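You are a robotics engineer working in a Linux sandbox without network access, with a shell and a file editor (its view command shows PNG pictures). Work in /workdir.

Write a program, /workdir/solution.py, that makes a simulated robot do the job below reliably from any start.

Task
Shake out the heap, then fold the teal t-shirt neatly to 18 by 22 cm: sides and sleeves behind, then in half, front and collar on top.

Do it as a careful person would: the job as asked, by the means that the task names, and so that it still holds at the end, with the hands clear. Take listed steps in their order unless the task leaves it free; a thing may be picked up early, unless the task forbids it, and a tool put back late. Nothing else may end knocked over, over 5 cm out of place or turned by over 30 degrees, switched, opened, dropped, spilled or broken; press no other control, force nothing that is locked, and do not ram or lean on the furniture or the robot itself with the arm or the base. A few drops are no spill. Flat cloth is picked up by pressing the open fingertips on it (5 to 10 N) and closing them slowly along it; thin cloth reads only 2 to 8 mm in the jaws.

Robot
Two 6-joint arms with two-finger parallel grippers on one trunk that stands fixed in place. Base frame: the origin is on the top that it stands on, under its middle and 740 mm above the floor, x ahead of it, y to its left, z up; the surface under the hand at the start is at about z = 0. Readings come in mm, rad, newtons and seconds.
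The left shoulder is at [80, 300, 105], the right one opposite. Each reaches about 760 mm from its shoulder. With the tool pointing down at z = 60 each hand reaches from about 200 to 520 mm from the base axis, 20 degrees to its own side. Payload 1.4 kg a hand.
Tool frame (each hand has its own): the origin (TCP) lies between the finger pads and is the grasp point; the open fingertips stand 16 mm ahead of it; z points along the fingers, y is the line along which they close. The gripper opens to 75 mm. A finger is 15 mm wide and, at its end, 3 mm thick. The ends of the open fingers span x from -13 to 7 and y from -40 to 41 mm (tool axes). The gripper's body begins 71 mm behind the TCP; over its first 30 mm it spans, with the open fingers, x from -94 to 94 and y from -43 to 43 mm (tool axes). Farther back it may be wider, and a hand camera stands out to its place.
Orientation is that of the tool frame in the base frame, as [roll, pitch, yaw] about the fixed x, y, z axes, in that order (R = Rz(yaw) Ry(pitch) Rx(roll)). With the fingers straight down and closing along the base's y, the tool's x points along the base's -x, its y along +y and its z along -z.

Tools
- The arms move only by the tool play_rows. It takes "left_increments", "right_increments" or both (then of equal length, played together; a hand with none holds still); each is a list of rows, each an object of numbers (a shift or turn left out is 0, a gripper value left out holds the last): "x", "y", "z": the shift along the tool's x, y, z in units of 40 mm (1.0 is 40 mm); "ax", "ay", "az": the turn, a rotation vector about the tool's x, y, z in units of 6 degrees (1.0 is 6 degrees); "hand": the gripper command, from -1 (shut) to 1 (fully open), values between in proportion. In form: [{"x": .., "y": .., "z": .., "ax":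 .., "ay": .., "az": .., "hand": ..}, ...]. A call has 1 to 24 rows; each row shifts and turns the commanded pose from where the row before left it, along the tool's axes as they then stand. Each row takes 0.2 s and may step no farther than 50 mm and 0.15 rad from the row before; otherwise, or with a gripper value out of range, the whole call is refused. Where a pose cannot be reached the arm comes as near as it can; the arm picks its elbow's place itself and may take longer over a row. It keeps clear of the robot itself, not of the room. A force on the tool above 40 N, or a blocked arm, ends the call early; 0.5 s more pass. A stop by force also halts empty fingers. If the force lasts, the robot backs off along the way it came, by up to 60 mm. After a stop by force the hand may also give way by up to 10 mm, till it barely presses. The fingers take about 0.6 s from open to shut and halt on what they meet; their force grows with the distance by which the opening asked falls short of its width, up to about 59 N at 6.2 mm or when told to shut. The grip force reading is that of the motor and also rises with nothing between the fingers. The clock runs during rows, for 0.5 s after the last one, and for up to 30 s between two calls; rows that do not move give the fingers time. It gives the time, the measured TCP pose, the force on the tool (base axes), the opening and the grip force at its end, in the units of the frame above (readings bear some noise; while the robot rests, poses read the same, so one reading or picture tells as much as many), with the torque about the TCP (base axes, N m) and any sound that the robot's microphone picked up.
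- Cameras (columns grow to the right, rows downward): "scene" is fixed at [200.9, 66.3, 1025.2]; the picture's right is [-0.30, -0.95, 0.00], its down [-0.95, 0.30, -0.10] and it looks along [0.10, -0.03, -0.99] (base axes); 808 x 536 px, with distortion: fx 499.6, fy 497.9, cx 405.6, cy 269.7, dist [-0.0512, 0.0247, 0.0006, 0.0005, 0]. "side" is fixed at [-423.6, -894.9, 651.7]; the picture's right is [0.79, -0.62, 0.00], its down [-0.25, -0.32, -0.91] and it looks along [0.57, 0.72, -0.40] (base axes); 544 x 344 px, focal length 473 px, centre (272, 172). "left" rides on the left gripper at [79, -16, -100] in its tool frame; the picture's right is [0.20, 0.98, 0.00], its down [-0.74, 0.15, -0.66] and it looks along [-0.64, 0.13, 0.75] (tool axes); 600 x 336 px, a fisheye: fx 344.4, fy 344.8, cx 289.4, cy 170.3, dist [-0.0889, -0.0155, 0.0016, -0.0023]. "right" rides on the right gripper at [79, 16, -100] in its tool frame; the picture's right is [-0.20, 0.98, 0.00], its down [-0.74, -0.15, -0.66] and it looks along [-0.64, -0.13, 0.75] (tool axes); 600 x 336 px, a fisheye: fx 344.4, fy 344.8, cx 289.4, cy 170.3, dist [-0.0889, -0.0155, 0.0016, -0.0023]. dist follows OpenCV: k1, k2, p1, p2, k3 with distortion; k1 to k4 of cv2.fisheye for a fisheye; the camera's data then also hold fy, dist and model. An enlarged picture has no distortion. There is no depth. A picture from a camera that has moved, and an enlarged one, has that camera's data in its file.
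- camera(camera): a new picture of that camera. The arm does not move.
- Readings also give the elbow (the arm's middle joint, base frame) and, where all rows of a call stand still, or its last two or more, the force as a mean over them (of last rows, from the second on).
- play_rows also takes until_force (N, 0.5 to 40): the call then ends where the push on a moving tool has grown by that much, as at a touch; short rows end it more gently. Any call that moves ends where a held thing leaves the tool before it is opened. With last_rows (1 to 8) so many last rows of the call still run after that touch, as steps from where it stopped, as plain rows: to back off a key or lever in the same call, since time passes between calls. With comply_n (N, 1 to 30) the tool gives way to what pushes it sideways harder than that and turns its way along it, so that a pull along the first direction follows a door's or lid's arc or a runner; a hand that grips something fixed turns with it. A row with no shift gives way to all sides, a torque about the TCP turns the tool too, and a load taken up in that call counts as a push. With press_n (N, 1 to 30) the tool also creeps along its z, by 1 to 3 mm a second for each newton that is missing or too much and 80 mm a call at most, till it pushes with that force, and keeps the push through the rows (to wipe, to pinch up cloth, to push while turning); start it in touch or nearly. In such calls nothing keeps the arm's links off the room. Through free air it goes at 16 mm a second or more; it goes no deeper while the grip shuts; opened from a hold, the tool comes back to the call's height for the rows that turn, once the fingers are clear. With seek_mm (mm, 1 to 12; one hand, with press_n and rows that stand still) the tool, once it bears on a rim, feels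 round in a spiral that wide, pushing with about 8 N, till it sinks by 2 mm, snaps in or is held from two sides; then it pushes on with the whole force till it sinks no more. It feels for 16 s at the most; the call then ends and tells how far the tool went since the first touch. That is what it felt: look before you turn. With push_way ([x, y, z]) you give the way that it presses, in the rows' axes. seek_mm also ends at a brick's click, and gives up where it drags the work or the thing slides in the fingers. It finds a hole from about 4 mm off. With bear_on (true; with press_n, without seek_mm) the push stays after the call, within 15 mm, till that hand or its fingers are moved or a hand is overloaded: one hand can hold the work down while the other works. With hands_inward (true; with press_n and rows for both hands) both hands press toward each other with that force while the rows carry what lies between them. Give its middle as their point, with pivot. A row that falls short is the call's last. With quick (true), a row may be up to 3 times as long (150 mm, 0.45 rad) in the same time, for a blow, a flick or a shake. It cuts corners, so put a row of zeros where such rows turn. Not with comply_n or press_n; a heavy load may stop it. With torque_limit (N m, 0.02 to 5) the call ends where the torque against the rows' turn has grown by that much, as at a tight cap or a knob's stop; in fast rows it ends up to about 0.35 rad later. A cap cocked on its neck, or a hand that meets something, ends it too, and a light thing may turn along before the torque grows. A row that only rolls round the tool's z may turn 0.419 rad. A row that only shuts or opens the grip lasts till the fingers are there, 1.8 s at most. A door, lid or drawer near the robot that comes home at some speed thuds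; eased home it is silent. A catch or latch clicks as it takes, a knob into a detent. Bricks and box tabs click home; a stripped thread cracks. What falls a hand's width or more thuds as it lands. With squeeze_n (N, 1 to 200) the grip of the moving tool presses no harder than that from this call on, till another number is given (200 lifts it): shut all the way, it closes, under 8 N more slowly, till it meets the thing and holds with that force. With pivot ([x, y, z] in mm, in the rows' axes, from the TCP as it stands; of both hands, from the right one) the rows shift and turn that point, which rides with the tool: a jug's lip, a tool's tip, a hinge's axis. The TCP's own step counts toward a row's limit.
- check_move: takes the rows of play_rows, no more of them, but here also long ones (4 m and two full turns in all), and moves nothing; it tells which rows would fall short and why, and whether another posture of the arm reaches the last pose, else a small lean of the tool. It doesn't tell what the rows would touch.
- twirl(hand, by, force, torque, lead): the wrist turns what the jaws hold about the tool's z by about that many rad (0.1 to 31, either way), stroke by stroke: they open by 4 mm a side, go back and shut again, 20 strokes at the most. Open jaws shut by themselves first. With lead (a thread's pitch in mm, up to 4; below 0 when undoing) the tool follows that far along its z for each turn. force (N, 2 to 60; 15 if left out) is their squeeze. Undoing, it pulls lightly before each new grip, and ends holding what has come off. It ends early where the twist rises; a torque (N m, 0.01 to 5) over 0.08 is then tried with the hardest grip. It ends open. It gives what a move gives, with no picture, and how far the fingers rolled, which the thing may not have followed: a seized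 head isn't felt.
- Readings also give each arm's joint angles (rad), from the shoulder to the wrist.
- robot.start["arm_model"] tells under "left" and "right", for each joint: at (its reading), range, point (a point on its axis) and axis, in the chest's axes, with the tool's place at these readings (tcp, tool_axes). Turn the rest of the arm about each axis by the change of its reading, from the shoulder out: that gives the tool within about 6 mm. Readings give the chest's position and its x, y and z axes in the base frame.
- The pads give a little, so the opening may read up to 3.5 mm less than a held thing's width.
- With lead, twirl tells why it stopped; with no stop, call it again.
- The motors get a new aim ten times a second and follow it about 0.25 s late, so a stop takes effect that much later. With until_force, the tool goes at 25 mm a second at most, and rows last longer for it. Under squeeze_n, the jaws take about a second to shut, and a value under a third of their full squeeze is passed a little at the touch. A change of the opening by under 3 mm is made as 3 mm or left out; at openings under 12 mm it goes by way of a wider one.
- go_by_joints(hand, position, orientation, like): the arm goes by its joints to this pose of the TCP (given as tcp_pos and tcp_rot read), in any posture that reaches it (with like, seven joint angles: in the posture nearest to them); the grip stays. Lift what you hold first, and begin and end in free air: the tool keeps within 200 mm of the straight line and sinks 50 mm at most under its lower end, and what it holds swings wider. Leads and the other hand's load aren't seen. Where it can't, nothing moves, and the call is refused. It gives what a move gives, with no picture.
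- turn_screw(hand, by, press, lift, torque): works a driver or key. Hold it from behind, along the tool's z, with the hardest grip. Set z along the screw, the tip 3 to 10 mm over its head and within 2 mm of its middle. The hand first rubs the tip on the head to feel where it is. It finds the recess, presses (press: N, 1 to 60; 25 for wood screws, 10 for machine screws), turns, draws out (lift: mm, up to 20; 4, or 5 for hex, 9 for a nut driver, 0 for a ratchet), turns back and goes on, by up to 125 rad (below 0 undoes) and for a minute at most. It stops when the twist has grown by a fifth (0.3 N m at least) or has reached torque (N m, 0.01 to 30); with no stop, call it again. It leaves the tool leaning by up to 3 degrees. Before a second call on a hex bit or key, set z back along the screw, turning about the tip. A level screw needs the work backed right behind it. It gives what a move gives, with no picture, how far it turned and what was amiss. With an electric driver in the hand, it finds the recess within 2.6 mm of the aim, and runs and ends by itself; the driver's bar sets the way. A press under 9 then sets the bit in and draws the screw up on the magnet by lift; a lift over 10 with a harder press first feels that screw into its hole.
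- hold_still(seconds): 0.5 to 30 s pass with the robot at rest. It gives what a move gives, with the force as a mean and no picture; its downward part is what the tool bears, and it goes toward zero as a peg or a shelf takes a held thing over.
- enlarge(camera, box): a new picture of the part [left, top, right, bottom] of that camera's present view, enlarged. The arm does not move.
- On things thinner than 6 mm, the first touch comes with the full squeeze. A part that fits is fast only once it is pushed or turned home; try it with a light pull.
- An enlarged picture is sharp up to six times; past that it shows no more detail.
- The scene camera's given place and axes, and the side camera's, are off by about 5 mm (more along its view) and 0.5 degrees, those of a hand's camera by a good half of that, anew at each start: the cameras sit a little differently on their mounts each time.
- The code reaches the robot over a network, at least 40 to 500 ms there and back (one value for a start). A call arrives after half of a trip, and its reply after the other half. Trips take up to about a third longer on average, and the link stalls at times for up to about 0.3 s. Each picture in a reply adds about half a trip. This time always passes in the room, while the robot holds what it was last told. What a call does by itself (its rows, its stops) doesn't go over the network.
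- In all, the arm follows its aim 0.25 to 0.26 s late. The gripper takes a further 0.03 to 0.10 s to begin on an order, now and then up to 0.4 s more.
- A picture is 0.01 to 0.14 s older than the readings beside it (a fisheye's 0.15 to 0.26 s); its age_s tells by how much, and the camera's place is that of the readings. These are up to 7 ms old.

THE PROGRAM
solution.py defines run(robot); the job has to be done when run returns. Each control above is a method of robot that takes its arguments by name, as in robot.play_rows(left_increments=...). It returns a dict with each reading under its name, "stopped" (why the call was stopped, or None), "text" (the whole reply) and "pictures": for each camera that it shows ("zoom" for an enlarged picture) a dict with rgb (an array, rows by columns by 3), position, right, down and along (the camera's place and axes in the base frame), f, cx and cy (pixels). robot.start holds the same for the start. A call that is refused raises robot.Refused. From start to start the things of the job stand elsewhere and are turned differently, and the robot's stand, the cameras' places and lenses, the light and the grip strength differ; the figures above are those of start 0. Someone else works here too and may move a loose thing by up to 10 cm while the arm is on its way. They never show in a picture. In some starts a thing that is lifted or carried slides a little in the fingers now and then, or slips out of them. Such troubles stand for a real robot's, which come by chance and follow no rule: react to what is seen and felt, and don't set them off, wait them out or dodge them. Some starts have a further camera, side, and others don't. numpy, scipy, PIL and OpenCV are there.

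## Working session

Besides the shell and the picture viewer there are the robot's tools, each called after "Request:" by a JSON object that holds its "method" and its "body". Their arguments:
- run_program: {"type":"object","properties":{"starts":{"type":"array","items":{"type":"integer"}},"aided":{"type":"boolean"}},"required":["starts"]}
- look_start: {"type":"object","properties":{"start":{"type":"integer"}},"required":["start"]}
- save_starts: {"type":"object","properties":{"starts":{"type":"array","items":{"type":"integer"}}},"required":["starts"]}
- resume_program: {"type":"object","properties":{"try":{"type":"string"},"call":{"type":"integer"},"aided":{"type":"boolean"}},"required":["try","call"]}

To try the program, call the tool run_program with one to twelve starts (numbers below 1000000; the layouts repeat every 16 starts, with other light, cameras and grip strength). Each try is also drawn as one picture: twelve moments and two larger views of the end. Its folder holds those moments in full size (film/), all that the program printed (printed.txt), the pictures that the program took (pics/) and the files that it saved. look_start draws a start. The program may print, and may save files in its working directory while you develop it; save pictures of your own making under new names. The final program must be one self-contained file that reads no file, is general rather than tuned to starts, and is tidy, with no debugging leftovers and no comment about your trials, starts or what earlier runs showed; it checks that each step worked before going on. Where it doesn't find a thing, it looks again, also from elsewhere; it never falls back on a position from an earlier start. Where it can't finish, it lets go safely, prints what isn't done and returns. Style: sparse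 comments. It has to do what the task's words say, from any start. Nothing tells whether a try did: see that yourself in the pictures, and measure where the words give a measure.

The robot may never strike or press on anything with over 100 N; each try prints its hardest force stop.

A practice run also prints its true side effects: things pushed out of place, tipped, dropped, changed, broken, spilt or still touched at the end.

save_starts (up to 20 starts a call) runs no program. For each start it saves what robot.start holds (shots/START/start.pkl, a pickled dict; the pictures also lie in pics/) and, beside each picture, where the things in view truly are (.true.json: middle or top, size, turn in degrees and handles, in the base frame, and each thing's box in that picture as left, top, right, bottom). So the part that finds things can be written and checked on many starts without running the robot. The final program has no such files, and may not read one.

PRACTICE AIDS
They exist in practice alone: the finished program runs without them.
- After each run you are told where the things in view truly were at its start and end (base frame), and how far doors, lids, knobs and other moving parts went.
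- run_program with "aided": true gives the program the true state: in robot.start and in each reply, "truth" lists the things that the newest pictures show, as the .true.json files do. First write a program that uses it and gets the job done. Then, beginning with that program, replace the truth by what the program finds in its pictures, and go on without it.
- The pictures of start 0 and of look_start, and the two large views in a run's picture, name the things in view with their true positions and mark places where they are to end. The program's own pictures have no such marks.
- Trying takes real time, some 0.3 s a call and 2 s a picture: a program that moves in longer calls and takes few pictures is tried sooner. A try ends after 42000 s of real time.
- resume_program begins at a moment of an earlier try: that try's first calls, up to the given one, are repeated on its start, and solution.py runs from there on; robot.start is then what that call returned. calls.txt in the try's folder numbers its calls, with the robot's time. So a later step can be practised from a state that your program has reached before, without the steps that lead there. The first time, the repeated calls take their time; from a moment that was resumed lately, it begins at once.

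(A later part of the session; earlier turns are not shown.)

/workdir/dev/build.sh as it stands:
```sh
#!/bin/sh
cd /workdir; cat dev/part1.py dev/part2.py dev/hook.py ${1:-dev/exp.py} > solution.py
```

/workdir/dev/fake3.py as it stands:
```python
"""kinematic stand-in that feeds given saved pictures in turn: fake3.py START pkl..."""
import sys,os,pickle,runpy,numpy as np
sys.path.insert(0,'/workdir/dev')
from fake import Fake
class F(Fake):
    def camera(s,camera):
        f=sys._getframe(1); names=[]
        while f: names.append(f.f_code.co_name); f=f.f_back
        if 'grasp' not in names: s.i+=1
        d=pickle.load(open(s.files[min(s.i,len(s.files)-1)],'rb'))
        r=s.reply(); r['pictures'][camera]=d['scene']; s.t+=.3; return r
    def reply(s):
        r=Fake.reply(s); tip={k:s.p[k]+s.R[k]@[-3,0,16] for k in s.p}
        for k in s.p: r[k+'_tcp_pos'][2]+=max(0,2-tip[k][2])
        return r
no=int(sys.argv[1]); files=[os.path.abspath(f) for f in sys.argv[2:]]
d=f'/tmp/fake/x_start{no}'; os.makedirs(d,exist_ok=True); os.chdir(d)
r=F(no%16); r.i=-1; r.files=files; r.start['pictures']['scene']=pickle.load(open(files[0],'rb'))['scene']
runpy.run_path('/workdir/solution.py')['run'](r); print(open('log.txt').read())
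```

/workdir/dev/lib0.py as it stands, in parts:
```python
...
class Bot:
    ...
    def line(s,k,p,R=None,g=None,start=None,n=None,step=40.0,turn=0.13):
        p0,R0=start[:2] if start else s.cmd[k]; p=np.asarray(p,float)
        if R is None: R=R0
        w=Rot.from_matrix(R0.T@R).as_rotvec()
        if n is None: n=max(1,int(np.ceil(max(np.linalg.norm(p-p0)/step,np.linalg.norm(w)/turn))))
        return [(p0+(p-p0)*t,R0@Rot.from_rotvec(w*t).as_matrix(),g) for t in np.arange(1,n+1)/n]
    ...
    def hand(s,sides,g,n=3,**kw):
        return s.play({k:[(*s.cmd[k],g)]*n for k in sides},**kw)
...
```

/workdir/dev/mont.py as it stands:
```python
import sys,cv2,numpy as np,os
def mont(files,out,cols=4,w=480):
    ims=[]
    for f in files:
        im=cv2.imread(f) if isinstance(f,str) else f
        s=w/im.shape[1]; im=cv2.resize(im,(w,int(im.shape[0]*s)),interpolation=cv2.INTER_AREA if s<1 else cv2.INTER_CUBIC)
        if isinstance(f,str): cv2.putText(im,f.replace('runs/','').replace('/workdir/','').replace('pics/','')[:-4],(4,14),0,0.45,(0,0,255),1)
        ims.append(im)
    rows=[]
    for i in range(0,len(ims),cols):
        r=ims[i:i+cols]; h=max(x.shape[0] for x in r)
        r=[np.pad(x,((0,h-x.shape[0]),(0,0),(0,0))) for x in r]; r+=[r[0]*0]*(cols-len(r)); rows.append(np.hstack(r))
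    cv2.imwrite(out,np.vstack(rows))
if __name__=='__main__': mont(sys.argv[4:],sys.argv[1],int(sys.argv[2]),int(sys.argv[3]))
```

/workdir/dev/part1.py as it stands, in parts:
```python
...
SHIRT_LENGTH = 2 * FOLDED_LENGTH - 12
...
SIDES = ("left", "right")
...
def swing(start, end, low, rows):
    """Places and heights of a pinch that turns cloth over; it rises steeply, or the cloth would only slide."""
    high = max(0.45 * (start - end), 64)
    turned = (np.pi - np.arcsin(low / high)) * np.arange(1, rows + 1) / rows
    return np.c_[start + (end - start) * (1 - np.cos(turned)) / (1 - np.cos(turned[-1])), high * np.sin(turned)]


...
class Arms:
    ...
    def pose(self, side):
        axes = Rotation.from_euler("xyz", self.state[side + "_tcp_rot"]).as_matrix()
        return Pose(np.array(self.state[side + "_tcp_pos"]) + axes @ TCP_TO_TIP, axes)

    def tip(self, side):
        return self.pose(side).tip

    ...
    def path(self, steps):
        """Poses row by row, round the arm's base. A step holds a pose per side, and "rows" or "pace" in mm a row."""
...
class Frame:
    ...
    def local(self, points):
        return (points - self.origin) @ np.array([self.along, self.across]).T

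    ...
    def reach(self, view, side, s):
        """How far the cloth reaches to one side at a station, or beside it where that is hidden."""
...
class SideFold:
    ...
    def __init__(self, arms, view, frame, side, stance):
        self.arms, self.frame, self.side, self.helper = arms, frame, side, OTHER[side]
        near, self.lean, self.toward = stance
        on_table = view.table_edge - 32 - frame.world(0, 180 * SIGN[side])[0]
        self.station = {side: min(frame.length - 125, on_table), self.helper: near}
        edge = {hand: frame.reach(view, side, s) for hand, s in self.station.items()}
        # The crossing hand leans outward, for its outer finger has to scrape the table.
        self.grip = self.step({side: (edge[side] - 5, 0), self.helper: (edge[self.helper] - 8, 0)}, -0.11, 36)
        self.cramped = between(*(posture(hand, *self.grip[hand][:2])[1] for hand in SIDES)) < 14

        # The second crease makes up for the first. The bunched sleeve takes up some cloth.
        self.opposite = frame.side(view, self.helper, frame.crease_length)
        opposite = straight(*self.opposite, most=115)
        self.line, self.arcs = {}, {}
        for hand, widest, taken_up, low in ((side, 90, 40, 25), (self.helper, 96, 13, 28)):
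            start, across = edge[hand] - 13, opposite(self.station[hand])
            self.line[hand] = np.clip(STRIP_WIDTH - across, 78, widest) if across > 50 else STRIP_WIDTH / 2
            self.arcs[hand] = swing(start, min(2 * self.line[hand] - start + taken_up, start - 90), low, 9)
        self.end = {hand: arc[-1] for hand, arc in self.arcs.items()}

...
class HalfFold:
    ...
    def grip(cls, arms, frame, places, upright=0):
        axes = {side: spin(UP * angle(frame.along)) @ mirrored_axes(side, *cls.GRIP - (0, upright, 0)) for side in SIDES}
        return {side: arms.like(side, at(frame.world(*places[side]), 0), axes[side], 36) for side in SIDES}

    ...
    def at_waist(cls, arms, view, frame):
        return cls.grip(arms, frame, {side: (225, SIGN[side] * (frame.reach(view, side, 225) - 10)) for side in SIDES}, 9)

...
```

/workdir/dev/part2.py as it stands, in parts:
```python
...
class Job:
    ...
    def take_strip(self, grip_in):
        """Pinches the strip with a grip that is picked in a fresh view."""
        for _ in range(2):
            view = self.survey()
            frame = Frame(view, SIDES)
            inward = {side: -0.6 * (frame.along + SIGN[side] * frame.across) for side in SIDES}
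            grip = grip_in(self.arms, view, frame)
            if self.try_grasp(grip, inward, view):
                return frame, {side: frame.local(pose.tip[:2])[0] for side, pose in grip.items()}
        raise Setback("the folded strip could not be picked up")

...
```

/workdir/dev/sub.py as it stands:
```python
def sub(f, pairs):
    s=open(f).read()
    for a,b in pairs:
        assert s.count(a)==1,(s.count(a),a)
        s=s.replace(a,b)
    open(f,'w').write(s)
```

```bash
cd /workdir; cut -c1-260 runs/038_start114/log.txt; python3 dev/top.py dev/m.png 3 runs/038_start114/v*.pkl; cd runs/038_start114; python3 ../../dev/mont.py ../../dev/m2.png 4 450 s[2-5]_left.jpg s[2-5]_right.jpg
```

```text
began 19:13:20 /workdir/runs/038_start114
edge 399.0
#1    v01_fold_in_half area 57431 print 0 open 0.42 top 28.0 [[95, -27, 22], [104, 37, 25], [431, 90, -23], [436, -87, 7], [415, 14, -93]]
frame [ 82.07 -20.72] [1.   0.07] 428.0
   side left [84. 81. 73. 76. 79. 81. 82. 84. 86. 89. 90. 89. 89. 99. 79. 51.]
   side right [ 74.  76.  76.  78.  80.  81.  84.  85.  86.  86.  84.  83.  97.  95.  82. -45.]
#3    v02_take_strip area 57447 print 0 open 0.42 top 28.0 [[95, -27, 22], [104, 37, 25], [431, 90, -23], [436, -87, 7], [415, 14, -93]]
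frame [ 82.06 -20.61] [1.   0.07] 428.0
   side left [84. 81. 73. 76. 79. 81. 82. 84. 86. 89. 90. 89. 89. 99. 79. 51.]
   side right [ 74.  76.  76.  78.  80.  81.  84.  85.  85.  86.  84.  83.  98.  95.  82. -45.]
    pinch left [302.24  58.49] closing 49 fingers [ 0.26 -0.23 -0.94]
    pinch right [310.72 -67.5 ] closing 139 fingers [ 0.23  0.26 -0.94]
    ? arms apart (-5, 'row', 5, 'balls', 5, 5)
#5 [144.3|12] move l [295  67  62] e[-8  8  2] F[-2  2 -1] o35.6 f0 t-0 | r [317 -71  66] e[ 7 -3  6] F[-2 -2 -1] o35.9 f0 t0
    ? arms apart (-12, 'row', 0, 'balls', 5, 5)
#9 [146.5|35] move l [301  58   9] e[-1  0 16] F[0 1 9] o35.6 f0 t-1 | r [318 -59  15] e[12  3 22] F[ 0 -1 12] o35.9 f0 t0
    ? arms apart (-12, 'row', 0, 'balls', 5, 5)
#12 [148.9|109] move l [301  53  10] e[ 0 -5 17] F[-2  0  8] o2.4 f59 t-1 | r [314 -52  16] e[ 8 10 23] F[-1  0 11] o1.9 f59 t2
   halffold ({'left': np.float64(224.99999999999994), 'right': np.float64(224.99999999999997)}, (-70, 26, 8)) {'left': (np.float64(224.99999999999994), np.float64(59.1005796357037)), 'right': (np.float64(224.99999999999997), np.float64(-47.326899955543844))}
    ? arms apart (-4, 'row', 0, 'balls', 5, 5)
    ? arms apart (-4, 'row', 0, 'balls', 5, 5)
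#16 [152.8|213] move l [161  47  41] e[-3  3  7] F[2 0 1] o2.4 f59 t7 | r [180 -55  45] e[ 9  7 11] F[-1  0  2] o1.9 f59 t-6
#19 [159.0|374] move l [160  48  39] e[-4  4  5] F[ 0 -1  0] o22.4 f0 t7 | r [179 -57  42] e[8 5 8] F[0 0 0] o21.9 f0 t-7
#20 [159.9|397] move l [160  49  37] e[-4  5  6] F[1 0 2] o22.4 f0 t7 | r [179 -57  41] e[ 8  5 10] F[0 0 1] o21.9 f0 t-7
#21 [161.4|421] move l [161  72 102] e[-5  6  1] F[-2  1 -1] o22.4 f0 t0 | r [181 -81 103] e[8 3 2] F[ 0  0 -3] o21.9 f0 t-0
#22 [162.9|429] move l [226 226 121] e[-4  6  1] F[-1  0 -1] o22.4 f0 t0 | r [ 234 -216  124] e[4 4 4] F[-2  0 -2] o21.9 f0 t1
#23 [164.8|437] move l [286 415 166] e[-4  5  1] F[-2 -1 -3] o74.8 f0 t1 | r [ 291 -409  168] e[1 1 3] F[ 0  1 -1] o75.1 f0 t0
#24    v03_take_strip area 49259 print 0 open 0.34 top 49.0 [[93, -30, 21], [98, 33, 25], [302, 87, 12], [314, -58, 22], [362, 18, 6]]
frame [ 79.4  -24.84] [0.99 0.13] 295.5740635428533
   side left [81. 79. 72. 82. 81. 83. 88. 90. 94. 96. 96.]
   side right [ 78.  80.  82.  96.  93.  86.  85.  91. 103. 107.  92.]
    pinch left [343.82  78.07] closing 53 fingers [ 0.42 -0.32 -0.85]
    pinch right [359.42 -51.  ] closing 143 fingers [ 0.32  0.42 -0.85]
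#26 [167.6|448] move l [341  81  67] e[-3  3  7] F[-1  0  0] o35.9 f0 t-0 | r [367 -56  67] e[ 7 -5  7] F[-4 -1 -1] o35.9 f0 t0
#30 [169.9|474] move l [348  73  12] e[ 4 -5 19] F[0 1 6] o35.9 f0 t-0 | r [366 -43  21] e[12  1 28] F[-2 -3 16] o35.9 f0 t0
#33 [172.0|532] move l [350  71  13] e[ 6 -7 20] F[0 1 5] o2.7 f59 t-1 | r [370 -36  23] e[16  9 30] F[-1 -1  8] o1.9 f59 t0
#36 [176.6|650] move l [495  93  81] e[ -6   3 -11] F[-2  1 -2] o2.7 f59 t-1 | r [530 -18 102] e[ 8 -2 10] F[-5 -2 -2] o1.9 f59 t0
#37    v04_fold_in_half area 70726 print 0 open 0.47 top 90.0 [[140, -32, 22], [146, 35, 25], [461, 103, 70], [480, -31, 62], [531, 40, 68]]
frame [126.71 -23.85] [0.99 0.12] 428.0
   side left [83. 81. 73. 77. 79. 81. 83. 85. 83. 86. 87. 90. 91. 92.]
   side right [ 76.  77.  77.  78.  81.  84.  86.  86.  86.  82.  84.  88.  89.  96. 104. 112.]
   halffold ((-70, 26, 8), -10) {'left': (np.float64(275.6065162713487), np.float64(70.67913944495618)), 'right': (np.float64(274.2049274192835), np.float64(-44.25532293968038))}
#39 [180.2|752] move l [272  64  24] e[ 1 -1  6] F[ 2 -1  2] o2.4 f58 t7 | r [304 -40  34] e[17  9 16] F[1 1 4] o1.9 f59 t-8
#40 [181.3|783] move l [272  65  24] e[1 0 6] F[ 2 -2  0] o21.6 f0 t7 | r [301 -40  31] e[15  8 13] F[2 1 2] o21.6 f0 t-8
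#41 [182.4|815] move l [245  67  16] e[-4  4  1] F[ 1 -1  0] o21.6 f0 t7 | r [285 -40  32] e[20 11 17] F[4 1 2] o21.9 f0 t-9
#42 [183.9|854] move l [246  91  83] e[-5  6 -2] F[ 0  0 -1] o21.6 f0 t-0 | r [273 -72  88] e[6 2 3] F[ 0  0 -2] o21.9 f0 t0
#43 [185.4|858] move l [225 224 121] e[-5  4  1] F[-1  0 -2] o21.6 f0 t-0 | r [ 234 -217  124] e[4 3 4] F[-1  0  0] o21.9 f0 t1
#44 [187.1|862] move l [287 414 166] e[-3  4  1] F[-2 -2 -2] o75.1 f0 t0 | r [ 292 -407  167] e[2 3 2] F[-2  1 -2] o75.1 f0 t0
#45    v05_check_packet area 45746 print 424 open 0.33 top 46.0 [[127, -22, 21], [135, 40, 25], [341, 68, 8], [353, -41, 17], [265, 0, 15]]
folded 206.97706604003906 273.4942321777344 0.8875575466015977 627 111.5437134042076
Traceback (most recent call last):
  File "solution.py", line 1184, in run
    try: experiment(Spy(robot))
         ~~~~~~~~~~^^^^^^^^^^^^
  File "solution.py", line 1214, in experiment
    job.fold_in_half()
    ~~~~~~~~~~~~~~~~^^
  File "solution.py", line 1042, in fold_in_half
    self.check_packet()
    ~~~~~~~~~~~~~~~~~^^
  File "solution.py", line 1049, in check_packet
    raise Setback(f"it measures {width / 10:.1f} by {length / 10:.1f} cm, or is uneven")
<run_path>.Setback: it measures 20.7 by 27.3 cm, or is uneven
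```

View /workdir/dev/m.png

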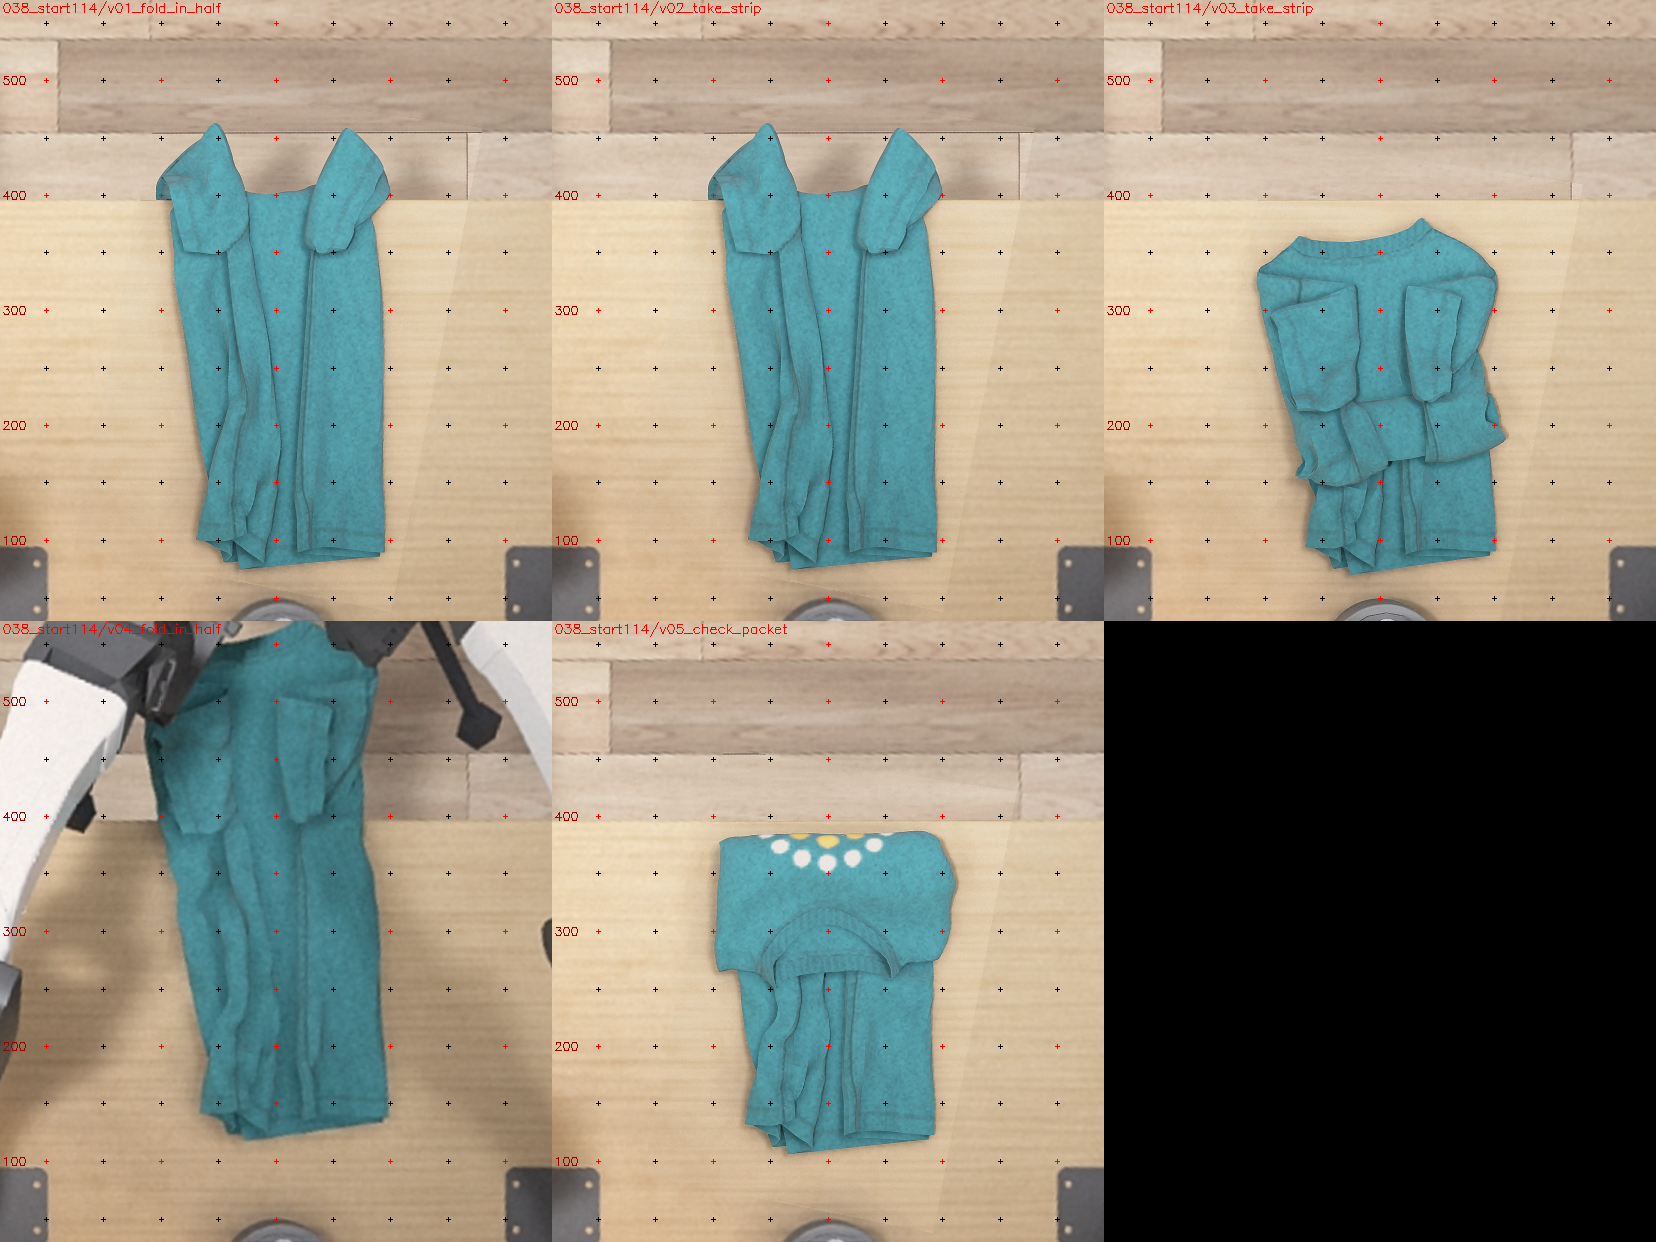

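View /workdir/dev/m2.png

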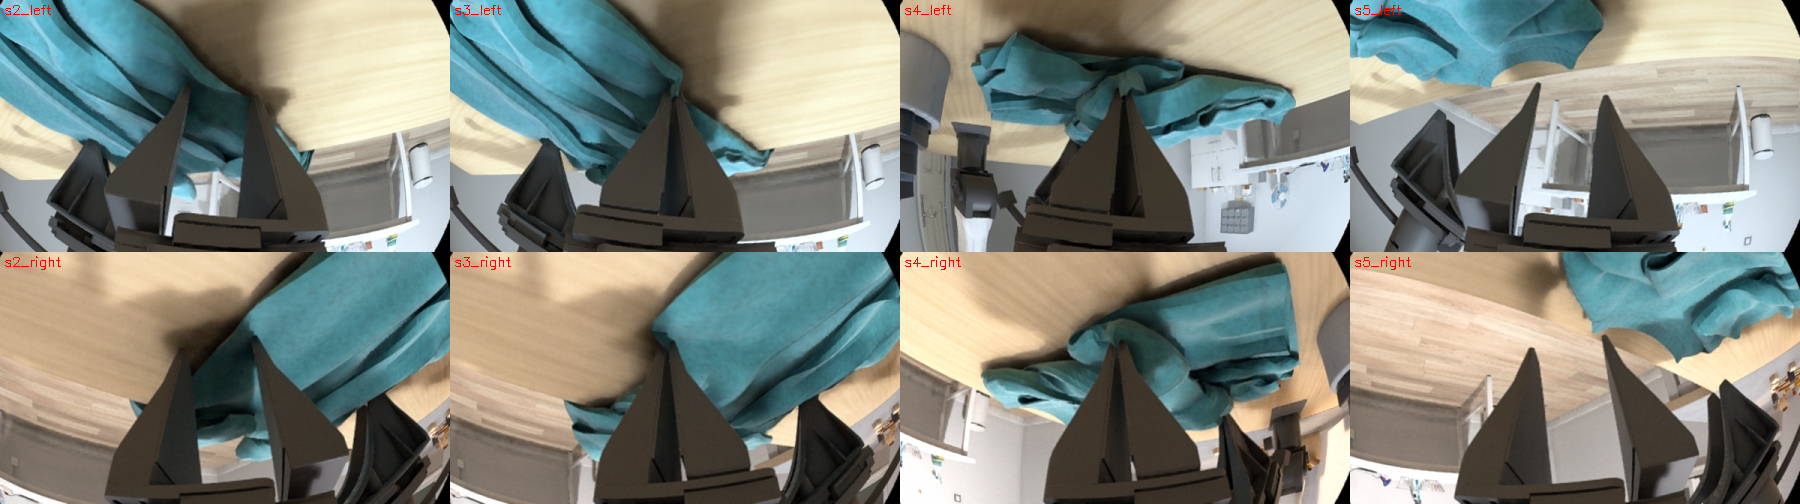

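```bash
cd /workdir; python3 - <<'EOF'
import sys; sys.path.insert(0,'dev')
from sub import sub
sub('dev/part1.py',[
("(frame.reach(view, side, 225) - 10)) for side in SIDES}, 9)","(frame.reach(view, side, 225) - 24)) for side in SIDES}, 11)"),
("""            self.arcs[hand] = swing(""","""            if hand == side and view.overhangs:  # a shoulder that hangs over the table's edge stays behind
                self.line[hand] -= 10
            self.arcs[hand] = swing("""),
])
sub('dev/part2.py',[
("""        \"\"\"Pinches the strip with a grip that is picked in a fresh view.\"\"\"""",
"""        \"\"\"Pinches the strip as seen afresh; gives its axes and the length of cloth between the hem and each hand.\"\"\""""),
("""                return frame, {side: frame.local(pose.tip[:2])[0] for side, pose in grip.items()}""",
"""                pleated = SHIRT_LENGTH - frame.length
                return frame, {side: frame.local(pose.tip[:2])[0] + pleated for side, pose in grip.items()}"""),
])
EOF
cp dev/part1.py dev/part1_v9.py; cp dev/part2.py dev/part2_v9.py
sed -i 's/print(.   halffold., a\[-2:\], s.held)/print("   halffold", a[3:], {k: np.round(v) for k, v in s.held.items()})/' dev/hook.py
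sh dev/build.sh; python3 dev/fake3.py 129 runs/032_start129/v*.pkl | tail -12 | cut -c1-160;  python3 dev/fake3.py 114 runs/030_start114/v0*.pkl runs/030_start114/v10*.pkl runs/030_start114/v1[011]*.pkl runs/030_start114/v11*.pkl runs/038_start114/v*.pkl | grep -v "?" | cut -c1-170 | head -120 | grep -E "spread|sidefold|halffold|setback|Trace|Error|collar|folded|regrip"
```

```text
#79 [114.8|3] fold_in_half l [122  68  18] e[0 0 0] F[0 0 0] o4 f0 t8 | r [122 -62  18] e[0 0 0] F[0 0 0] o4 f0 t-8
    ? arms apart (14, 'row', 0, 'balls', 5, 5)
#80 [115.7|3] withdraw l [122  68  18] e[0 0 0] F[0 0 0] o22.0 f0 t8 | r [122 -62  18] e[0 0 0] F[0 0 0] o22.0 f0 t-8
    ? arms apart (11, 'row', 1, 'balls', 5, 5)
#81 [116.8|3] withdraw l [100  68  15] e[0 0 0] F[0 0 0] o22.0 f0 t8 | r [100 -62  15] e[0 0 0] F[0 0 0] o22.0 f0 t-8
#82 [118.3|3] withdraw l [102  90  85] e[0 0 0] F[0 0 0] o22.0 f0 t0 | r [102 -84  85] e[0 0 0] F[0 0 0] o22.0 f0 t-0
#83 [119.8|3] withdraw l [230 220 120] e[0 0 0] F[0 0 0] o22.0 f0 t0 | r [ 230 -220  120] e[0 0 0] F[0 0 0] o22.0 f0 t-0
#84 [121.5|3] survey l [290 410 165] e[0 0 0] F[0 0 0] o75.0 f0 t-0 | r [ 290 -410  165] e[0 0 0] F[0 0 0] o75.0 f0 t-0
#85    v17_check_packet area 31762 print 1074 open 0.19 top 97.0 [[200, -353, 2], [222, -298, 1], [221, -237, 1], [264, -386, 1], [250, -312, 61]]
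folded 177.16079711914062 221.4378662109375 0.9771066429409384 5244 69.72087205421343
The shirt is shaken out and folded.

#20 [37.6|1] spread l [245 215 470] e[0 0 0] F[0 0 0] o4 f0 t0 | r [ 245 -215  470] e[0 0 0] F[0 0 0] o4 f0 t-0
#21 [38.5|1] spread l [245 231 470] e[0 0 0] F[0 0 0] o4 f0 t0 | r [ 245 -231  470] e[0 0 0] F[0 0 0] o4 f0 t-0
#22 [39.4|1] spread l [245 247 470] e[0 0 0] F[0 0 0] o4 f0 t0 | r [ 245 -247  470] e[0 0 0] F[0 0 0] o4 f0 t-0
#23 [43.5|1] spread l [470 237  60] e[0 0 0] F[0 0 0] o4 f0 t-0 | r [ 470 -237   60] e[0 0 0] F[0 0 0] o4 f0 t-0
#24    v04_spread area 63711 print 645 open 0.19 top 97.0 [[201, 117, 2], [168, 66, 1], [158, 7, 1], [144, 161, 1], [144, 86, 61]]
#25 [45.5|1] spread l [350 237  75] e[0 0 0] F[0 0 0] o4 f0 t-0 | r [ 350 -237   75] e[0 0 0] F[0 0 0] o4 f0 t-0
#26 [46.8|1] regrip r [ 400 -300  170] e[0 0 0] F[0 0 0] o60.0 f0 t-0
#27    v05_regrip area 67871 print 620 open 0.19 top 97.0 [[201, 117, 2], [168, 66, 1], [158, 7, 1], [144, 161, 1], [144, 86, 61]]
#31 [53.9|1] spread l [245 193 470] e[0 0 0] F[0 0 0] o4 f0 t0 | r [ 245 -193  470] e[0 0 0] F[0 0 0] o4 f0 t-0
#32 [54.8|1] spread l [245 209 470] e[0 0 0] F[0 0 0] o4 f0 t0 | r [ 245 -209  470] e[0 0 0] F[0 0 0] o4 f0 t-0
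#33 [55.7|1] spread l [245 225 470] e[0 0 0] F[0 0 0] o4 f0 t0 | r [ 245 -225  470] e[0 0 0] F[0 0 0] o4 f0 t-0
#34 [56.6|1] spread l [245 241 470] e[0 0 0] F[0 0 0] o4 f0 t0 | r [ 245 -241  470] e[0 0 0] F[0 0 0] o4 f0 t-0
#35 [57.5|1] spread l [245 257 470] e[0 0 0] F[0 0 0] o4 f0 t-0 | r [ 245 -257  470] e[0 0 0] F[0 0 0] o4 f0 t-0
#36 [61.6|1] spread l [470 247  60] e[0 0 0] F[0 0 0] o4 f0 t-0 | r [ 470 -247   60] e[0 0 0] F[0 0 0] o4 f0 t-0
#37    v06_spread area 55179 print 198 open 0.19 top 97.0 [[201, 117, 2], [168, 66, 1], [158, 7, 1], [144, 161, 1], [144, 86, 61]]
#38 [63.6|2] spread l [350 247  75] e[0 0 0] F[0 0 0] o4 f0 t-0 | r [ 350 -247   75] e[0 0 0] F[0 0 0] o4 f0 t-0
   sidefold 17 False [('left', 299, 156, 32), ('right', 45, 135, 47)]
   sidefold 17 True [('right', 271, 165, 28), ('left', 45, 138, 50)]
   halffold ((-70, 26, 8),) {'left': array([225.,  64.]), 'right': array([225., -62.])}
#81 [118.4|3] bring_collar_up l [163  49  34] e[0 0 0] F[0 0 0] o4 f0 t8 | r [171 -77  34] e[0 0 0] F[0 0 0] o4 f0 t-8
```

Request:
{"method": "run_program", "body": {"starts": [138,139,140,141,142,143,144,149,147,178,194,210], "aided": true}}

```text
start 138: the program ran to its end; ended at 166 s after 89 calls; force stops 0; side effects: none; picture: runs/039_start138/film.png
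truly, at the start (base frame, mm): teal t-shirt middle [201.0, -148.0, 32.0], its own corners (two of the hem, then the upper outer ends) [[169.0, -168.0, 2.0], [195.0, -113.0, 1.0], [197.0, -53.0, 1.0], [231.0, -204.0, 1.0]], the middle of its top edge [222.0, -130.0, 61.0], 19% lying open; black diamond middle [210.0, -517.0, 17.0], turned -106.0 degrees; beige diamond middle [135.0, -517.0, 8.0], turned -68.0 degrees; gold diamond middle [210.0, -602.0, 13.0], turned -64.0 degrees; black diamond middle [135.0, -602.0, 17.0], turned -111.0 degrees; beige diamond middle [60.0, -517.0, 8.0], turned -94.0 degrees
truly, at the end (base frame, mm): teal t-shirt middle [189.0, -21.0, 15.0], its own corners (two of the hem, then the upper outer ends) [[81.0, -10.0, 13.0], [79.0, 21.0, 20.0], [233.0, 11.0, 9.0], [203.0, -84.0, 10.0]], the middle of its top edge [96.0, 0.0, 22.0], 24% lying open; black diamond middle [210.0, -517.0, 17.0], turned -106.0 degrees; beige diamond middle [135.0, -517.0, 8.0], turned -68.0 degrees; gold diamond middle [210.0, -602.0, 13.0], turned -64.0 degrees; black diamond middle [135.0, -602.0, 17.0], turned -111.0 degrees; beige diamond middle [60.0, -517.0, 8.0], turned -94.0 degrees; beige diamond middle [60.0, -602.0, 8.0], turned -70.0 degrees

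start 139: the program ran to its end; ended at 282 s after 136 calls; force stops 0; side effects: tee is still touched; picture: runs/039_start139/film.png
truly, at the start (base frame, mm): teal t-shirt middle [243.0, -85.0, 32.0], its own corners (two of the hem, then the upper outer ends) [[232.0, -120.0, 2.0], [216.0, -62.0, 1.0], [179.0, -13.0, 1.0], [303.0, -108.0, 1.0]], the middle of its top edge [248.0, -57.0, 61.0], 19% lying open; black diamond middle [210.0, -517.0, 17.0], turned -106.0 degrees; gold diamond middle [210.0, -602.0, 13.0], turned -64.0 degrees
truly, at the end (base frame, mm): teal t-shirt middle [282.0, -192.0, 284.0], its own corners (two of the hem, then the upper outer ends) [[237.0, -157.0, 291.0], [242.0, -195.0, 513.0], [334.0, -180.0, 216.0], [215.0, -245.0, 82.0]], the middle of its top edge [278.0, -83.0, 145.0], 12% lying open; black diamond middle [210.0, -517.0, 17.0], turned -106.0 degrees; beige diamond middle [135.0, -517.0, 8.0], turned -68.0 degrees; gold diamond middle [210.0, -602.0, 13.0], turned -64.0 degrees; black diamond middle [135.0, -602.0, 17.0], turned -111.0 degrees; beige diamond middle [60.0, -517.0, 8.0], turned -94.0 degrees; beige diamond middle [60.0, -602.0, 8.0], turned -70.0 degrees

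start 140: the program ran to its end; ended at 188 s after 88 calls; force stops 0; side effects: none; picture: runs/039_start140/film.png
truly, at the start (base frame, mm): teal t-shirt middle [296.0, -190.0, 32.0], its own corners (two of the hem, then the upper outer ends) [[263.0, -207.0, 2.0], [292.0, -155.0, 1.0], [298.0, -94.0, 1.0], [322.0, -247.0, 1.0]], the middle of its top edge [318.0, -172.0, 61.0], 19% lying open; black diamond middle [260.0, -567.0, 17.0], turned -106.0 degrees; beige diamond middle [185.0, -567.0, 8.0], turned -68.0 degrees; gold diamond middle [260.0, -652.0, 13.0], turned -64.0 degrees; beige diamond middle [110.0, -567.0, 8.0], turned -94.0 degrees
truly, at the end (base frame, mm): teal t-shirt middle [212.0, -28.0, 16.0], its own corners (two of the hem, then the upper outer ends) [[99.0, -46.0, 14.0], [164.0, 79.0, 11.0], [224.0, 17.0, 25.0], [218.0, -94.0, 10.0]], the middle of its top edge [141.0, -9.0, 31.0], 24% lying open; black diamond middle [260.0, -567.0, 17.0], turned -106.0 degrees; beige diamond middle [185.0, -567.0, 8.0], turned -68.0 degrees; beige diamond middle [110.0, -567.0, 8.0], turned -94.0 degrees; gold diamond middle [260.0, -652.0, 13.0], turned -64.0 degrees; black diamond middle [185.0, -652.0, 17.0], turned -111.0 degrees; beige diamond middle [110.0, -652.0, 8.0], turned -70.0 degrees

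start 141: the program ran to its end; ended at 281 s after 116 calls; force stops 0; side effects: tee is still touched; picture: runs/039_start141/film.png
truly, at the start (base frame, mm): teal t-shirt middle [261.0, -135.0, 32.0], its own corners (two of the hem, then the upper outer ends) [[231.0, -157.0, 2.0], [251.0, -101.0, 1.0], [248.0, -40.0, 1.0], [296.0, -187.0, 1.0]], the middle of its top edge [280.0, -114.0, 61.0], 19% lying open; black diamond middle [260.0, -567.0, 17.0], turned -106.0 degrees; beige diamond middle [185.0, -567.0, 8.0], turned -68.0 degrees; gold diamond middle [260.0, -652.0, 13.0], turned -64.0 degrees; beige diamond middle [110.0, -567.0, 8.0], turned -94.0 degrees
truly, at the end (base frame, mm): teal t-shirt middle [409.0, 11.0, 10.0], its own corners (two of the hem, then the upper outer ends) [[467.0, -243.0, 10.0], [294.0, -49.0, 16.0], [464.0, 241.0, 43.0], [249.0, -113.0, 1.0]], the middle of its top edge [322.0, 140.0, 2.0], 56% lying open

start 142: the program ran to its end; ended at 143 s after 88 calls; force stops 0; side effects: none; picture: runs/039_start142/film.png
truly, at the start (base frame, mm): teal t-shirt middle [281.0, -176.0, 32.0], its own corners (two of the hem, then the upper outer ends) [[247.0, -191.0, 2.0], [280.0, -140.0, 1.0], [290.0, -81.0, 1.0], [304.0, -235.0, 1.0]], the middle of its top edge [304.0, -160.0, 61.0], 19% lying open; black diamond middle [260.0, -567.0, 17.0], turned -106.0 degrees; beige diamond middle [185.0, -567.0, 8.0], turned -68.0 degrees; gold diamond middle [260.0, -652.0, 13.0], turned -64.0 degrees; beige diamond middle [110.0, -567.0, 8.0], turned -94.0 degrees
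truly, at the end (base frame, mm): teal t-shirt middle [192.0, 14.0, 15.0], its own corners (two of the hem, then the upper outer ends) [[92.0, 23.0, 21.0], [99.0, 33.0, 12.0], [175.0, 3.0, 14.0], [199.0, -38.0, 19.0]], the middle of its top edge [91.0, 51.0, 13.0], 24% lying open; black diamond middle [260.0, -567.0, 17.0], turned -106.0 degrees; beige diamond middle [185.0, -567.0, 8.0], turned -68.0 degrees; beige diamond middle [110.0, -567.0, 8.0], turned -94.0 degrees; gold diamond middle [260.0, -652.0, 13.0], turned -64.0 degrees; black diamond middle [185.0, -652.0, 17.0], turned -111.0 degrees; beige diamond middle [110.0, -652.0, 8.0], turned -70.0 degrees

start 143: the program ran to its end; ended at 151 s after 90 calls; force stops 0; side effects: none; picture: runs/039_start143/film.png
truly, at the start (base frame, mm): teal t-shirt middle [268.0, -243.0, 32.0], its own corners (two of the hem, then the upper outer ends) [[244.0, -272.0, 2.0], [252.0, -212.0, 1.0], [235.0, -154.0, 1.0], [315.0, -287.0, 1.0]], the middle of its top edge [282.0, -219.0, 61.0], 19% lying open; black diamond middle [260.0, -567.0, 17.0], turned -106.0 degrees; beige diamond middle [185.0, -567.0, 8.0], turned -68.0 degrees; gold diamond middle [260.0, -652.0, 13.0], turned -64.0 degrees; beige diamond middle [110.0, -567.0, 8.0], turned -94.0 degrees
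truly, at the end (base frame, mm): teal t-shirt middle [217.0, -21.0, 14.0], its own corners (two of the hem, then the upper outer ends) [[111.0, -63.0, 11.0], [110.0, -7.0, 15.0], [247.0, 35.0, 8.0], [252.0, -89.0, 9.0]], the middle of its top edge [112.0, -14.0, 18.0], 26% lying open; black diamond middle [260.0, -567.0, 17.0], turned -106.0 degrees; beige diamond middle [185.0, -567.0, 8.0], turned -68.0 degrees; beige diamond middle [110.0, -567.0, 8.0], turned -94.0 degrees; gold diamond middle [260.0, -652.0, 13.0], turned -64.0 degrees; black diamond middle [185.0, -652.0, 17.0], turned -111.0 degrees; beige diamond middle [110.0, -652.0, 8.0], turned -70.0 degrees

start 144: the program ran to its end; ended at 173 s after 89 calls; force stops 0; side effects: none; picture: runs/039_start144/film.png
truly, at the start (base frame, mm): teal t-shirt middle [184.0, -113.0, 32.0], its own corners (two of the hem, then the upper outer ends) [[152.0, -132.0, 2.0], [178.0, -78.0, 1.0], [181.0, -18.0, 1.0], [213.0, -169.0, 1.0]], the middle of its top edge [205.0, -95.0, 61.0], 19% lying open; black diamond middle [210.0, -517.0, 17.0], turned -106.0 degrees
truly, at the end (base frame, mm): teal t-shirt middle [195.0, -11.0, 15.0], its own corners (two of the hem, then the upper outer ends) [[79.0, -3.0, 26.0], [88.0, 15.0, 17.0], [236.0, 8.0, 9.0], [208.0, -64.0, 17.0]], the middle of its top edge [108.0, 16.0, 21.0], 25% lying open; black diamond middle [210.0, -517.0, 17.0], turned -106.0 degrees; beige diamond middle [135.0, -517.0, 8.0], turned -68.0 degrees; gold diamond middle [210.0, -602.0, 13.0], turned -64.0 degrees; black diamond middle [135.0, -602.0, 17.0], turned -111.0 degrees; beige diamond middle [60.0, -517.0, 8.0], turned -94.0 degrees; beige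 diamond middle [60.0, -602.0, 8.0], turned -70.0 degrees

start 149: the program ran to its end; ended at 255 s after 147 calls; force stops 0; side effects: none; picture: runs/039_start149/film.png
truly, at the start (base frame, mm): teal t-shirt middle [147.0, -104.0, 32.0], its own corners (two of the hem, then the upper outer ends) [[129.0, -137.0, 2.0], [125.0, -77.0, 1.0], [96.0, -23.0, 1.0], [201.0, -137.0, 1.0]], the middle of its top edge [156.0, -78.0, 61.0], 19% lying open; black diamond middle [210.0, -517.0, 17.0], turned -106.0 degrees; beige diamond middle [135.0, -517.0, 8.0], turned -68.0 degrees; gold diamond middle [210.0, -602.0, 13.0], turned -64.0 degrees; black diamond middle [135.0, -602.0, 17.0], turned -111.0 degrees; beige diamond middle [60.0, -517.0, 8.0], turned -94.0 degrees
truly, at the end (base frame, mm): teal t-shirt middle [195.0, -15.0, 15.0], its own corners (two of the hem, then the upper outer ends) [[78.0, -20.0, 14.0], [80.0, 27.0, 19.0], [241.0, 27.0, 8.0], [211.0, -54.0, 9.0]], the middle of its top edge [105.0, -5.0, 19.0], 26% lying open; black diamond middle [210.0, -517.0, 17.0], turned -106.0 degrees; beige diamond middle [135.0, -517.0, 8.0], turned -68.0 degrees; gold diamond middle [210.0, -602.0, 13.0], turned -64.0 degrees; black diamond middle [135.0, -602.0, 17.0], turned -111.0 degrees; beige diamond middle [60.0, -517.0, 8.0], turned -94.0 degrees; beige diamond middle [60.0, -602.0, 8.0], turned -70.0 degrees

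start 147: the program ran to its end; ended at 156 s after 86 calls; force stops 0; side effects: none; picture: runs/039_start147/film.png
truly, at the start (base frame, mm): teal t-shirt middle [181.0, -108.0, 32.0], its own corners (two of the hem, then the upper outer ends) [[152.0, -131.0, 2.0], [171.0, -74.0, 1.0], [165.0, -13.0, 1.0], [218.0, -159.0, 1.0]], the middle of its top edge [200.0, -87.0, 61.0], 19% lying open; black diamond middle [210.0, -517.0, 17.0], turned -106.0 degrees; beige diamond middle [135.0, -517.0, 8.0], turned -68.0 degrees; gold diamond middle [210.0, -602.0, 13.0], turned -64.0 degrees; black diamond middle [135.0, -602.0, 17.0], turned -111.0 degrees; beige diamond middle [60.0, -517.0, 8.0], turned -94.0 degrees
truly, at the end (base frame, mm): teal t-shirt middle [199.0, -19.0, 16.0], its own corners (two of the hem, then the upper outer ends) [[92.0, -36.0, 15.0], [106.0, -4.0, 16.0], [194.0, 3.0, 13.0], [205.0, -67.0, 24.0]], the middle of its top edge [99.0, -19.0, 17.0], 24% lying open; black diamond middle [210.0, -517.0, 17.0], turned -106.0 degrees; beige diamond middle [135.0, -517.0, 8.0], turned -68.0 degrees; gold diamond middle [210.0, -602.0, 13.0], turned -64.0 degrees; black diamond middle [135.0, -602.0, 17.0], turned -111.0 degrees; beige diamond middle [60.0, -517.0, 8.0], turned -94.0 degrees; beige diamond middle [60.0, -602.0, 8.0], turned -70.0 degrees

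start 178: the program ran to its end; ended at 55 s after 29 calls; force stops 0; side effects: tee is still touched; picture: runs/039_start178/film.png
truly, at the start (base frame, mm): teal t-shirt middle [167.0, 102.0, 32.0], its own corners (two of the hem, then the upper outer ends) [[201.0, 117.0, 2.0], [168.0, 66.0, 1.0], [158.0, 7.0, 1.0], [144.0, 161.0, 1.0]], the middle of its top edge [144.0, 86.0, 61.0], 19% lying open; beige diamond middle [240.0, 517.0, 8.0], turned 86.0 degrees; beige diamond middle [240.0, 602.0, 8.0], turned 110.0 degrees; black diamond middle [90.0, 517.0, 17.0], turned 74.0 degrees; black diamond middle [165.0, 602.0, 17.0], turned 69.0 degrees; gold diamond middle [90.0, 602.0, 13.0], turned 116.0 degrees
truly, at the end (base frame, mm): teal t-shirt middle [406.0, 230.0, -170.0], its own corners (two of the hem, then the upper outer ends) [[353.0, 161.0, -400.0], [358.0, 278.0, -230.0], [339.0, 239.0, 82.0], [432.0, 277.0, -368.0]], the middle of its top edge [367.0, 284.0, -118.0], 10% lying open; beige diamond middle [240.0, 517.0, 8.0], turned 86.0 degrees; beige diamond middle [240.0, 602.0, 8.0], turned 110.0 degrees; black diamond middle [165.0, 602.0, 17.0], turned 69.0 degrees

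start 194: the program ran to its end; ended at 282 s after 145 calls; force stops 0; side effects: tee is still touched; picture: runs/039_start194/film.png
truly, at the start (base frame, mm): teal t-shirt middle [167.0, 102.0, 32.0], its own corners (two of the hem, then the upper outer ends) [[201.0, 117.0, 2.0], [168.0, 66.0, 1.0], [158.0, 7.0, 1.0], [144.0, 161.0, 1.0]], the middle of its top edge [144.0, 86.0, 61.0], 19% lying open; beige diamond middle [240.0, 517.0, 8.0], turned 86.0 degrees; beige diamond middle [165.0, 517.0, 8.0], turned 112.0 degrees; beige diamond middle [240.0, 602.0, 8.0], turned 110.0 degrees; black diamond middle [90.0, 517.0, 17.0], turned 74.0 degrees; gold diamond middle [90.0, 602.0, 13.0], turned 116.0 degrees
truly, at the end (base frame, mm): teal t-shirt middle [401.0, -166.0, -173.0], its own corners (two of the hem, then the upper outer ends) [[455.0, -62.0, -395.0], [412.0, -73.0, -237.0], [333.0, -245.0, 73.0], [389.0, -159.0, -367.0]], the middle of its top edge [392.0, -281.0, -132.0], 16% lying open; beige diamond middle [240.0, 517.0, 8.0], turned 86.0 degrees; beige diamond middle [165.0, 517.0, 8.0], turned 112.0 degrees; beige diamond middle [240.0, 602.0, 8.0], turned 110.0 degrees; black diamond middle [90.0, 517.0, 17.0], turned 74.0 degrees

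start 210: the program ran to its end; ended at 163 s after 113 calls; force stops 0; side effects: none; picture: runs/039_start210/film.png
truly, at the start (base frame, mm): teal t-shirt middle [167.0, 102.0, 32.0], its own corners (two of the hem, then the upper outer ends) [[201.0, 117.0, 2.0], [168.0, 66.0, 1.0], [158.0, 7.0, 1.0], [144.0, 161.0, 1.0]], the middle of its top edge [144.0, 86.0, 61.0], 19% lying open; beige diamond middle [240.0, 517.0, 8.0], turned 86.0 degrees; beige diamond middle [165.0, 517.0, 8.0], turned 112.0 degrees; beige diamond middle [240.0, 602.0, 8.0], turned 110.0 degrees; black diamond middle [90.0, 517.0, 17.0], turned 74.0 degrees
truly, at the end (base frame, mm): teal t-shirt middle [293.0, -5.0, 5.0], its own corners (two of the hem, then the upper outer ends) [[77.0, -64.0, 19.0], [76.0, 44.0, 19.0], [399.0, 107.0, 13.0], [362.0, -57.0, 42.0]], the middle of its top edge [423.0, 11.0, -83.0], 41% lying open; small blue pot middle [205.0, -127.0, -281.0], turned 90.0 degrees; lighthouse base middle [125.0, -2.0, -220.0], turned 90.0 degrees; candle cup middle [195.0, -217.0, -289.0], turned 90.0 degrees; ball foot middle [195.0, -289.0, -279.0], turned 90.0 degrees; lighthouse roof middle [55.0, 123.0, -280.0], turned 90.0 degrees
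```

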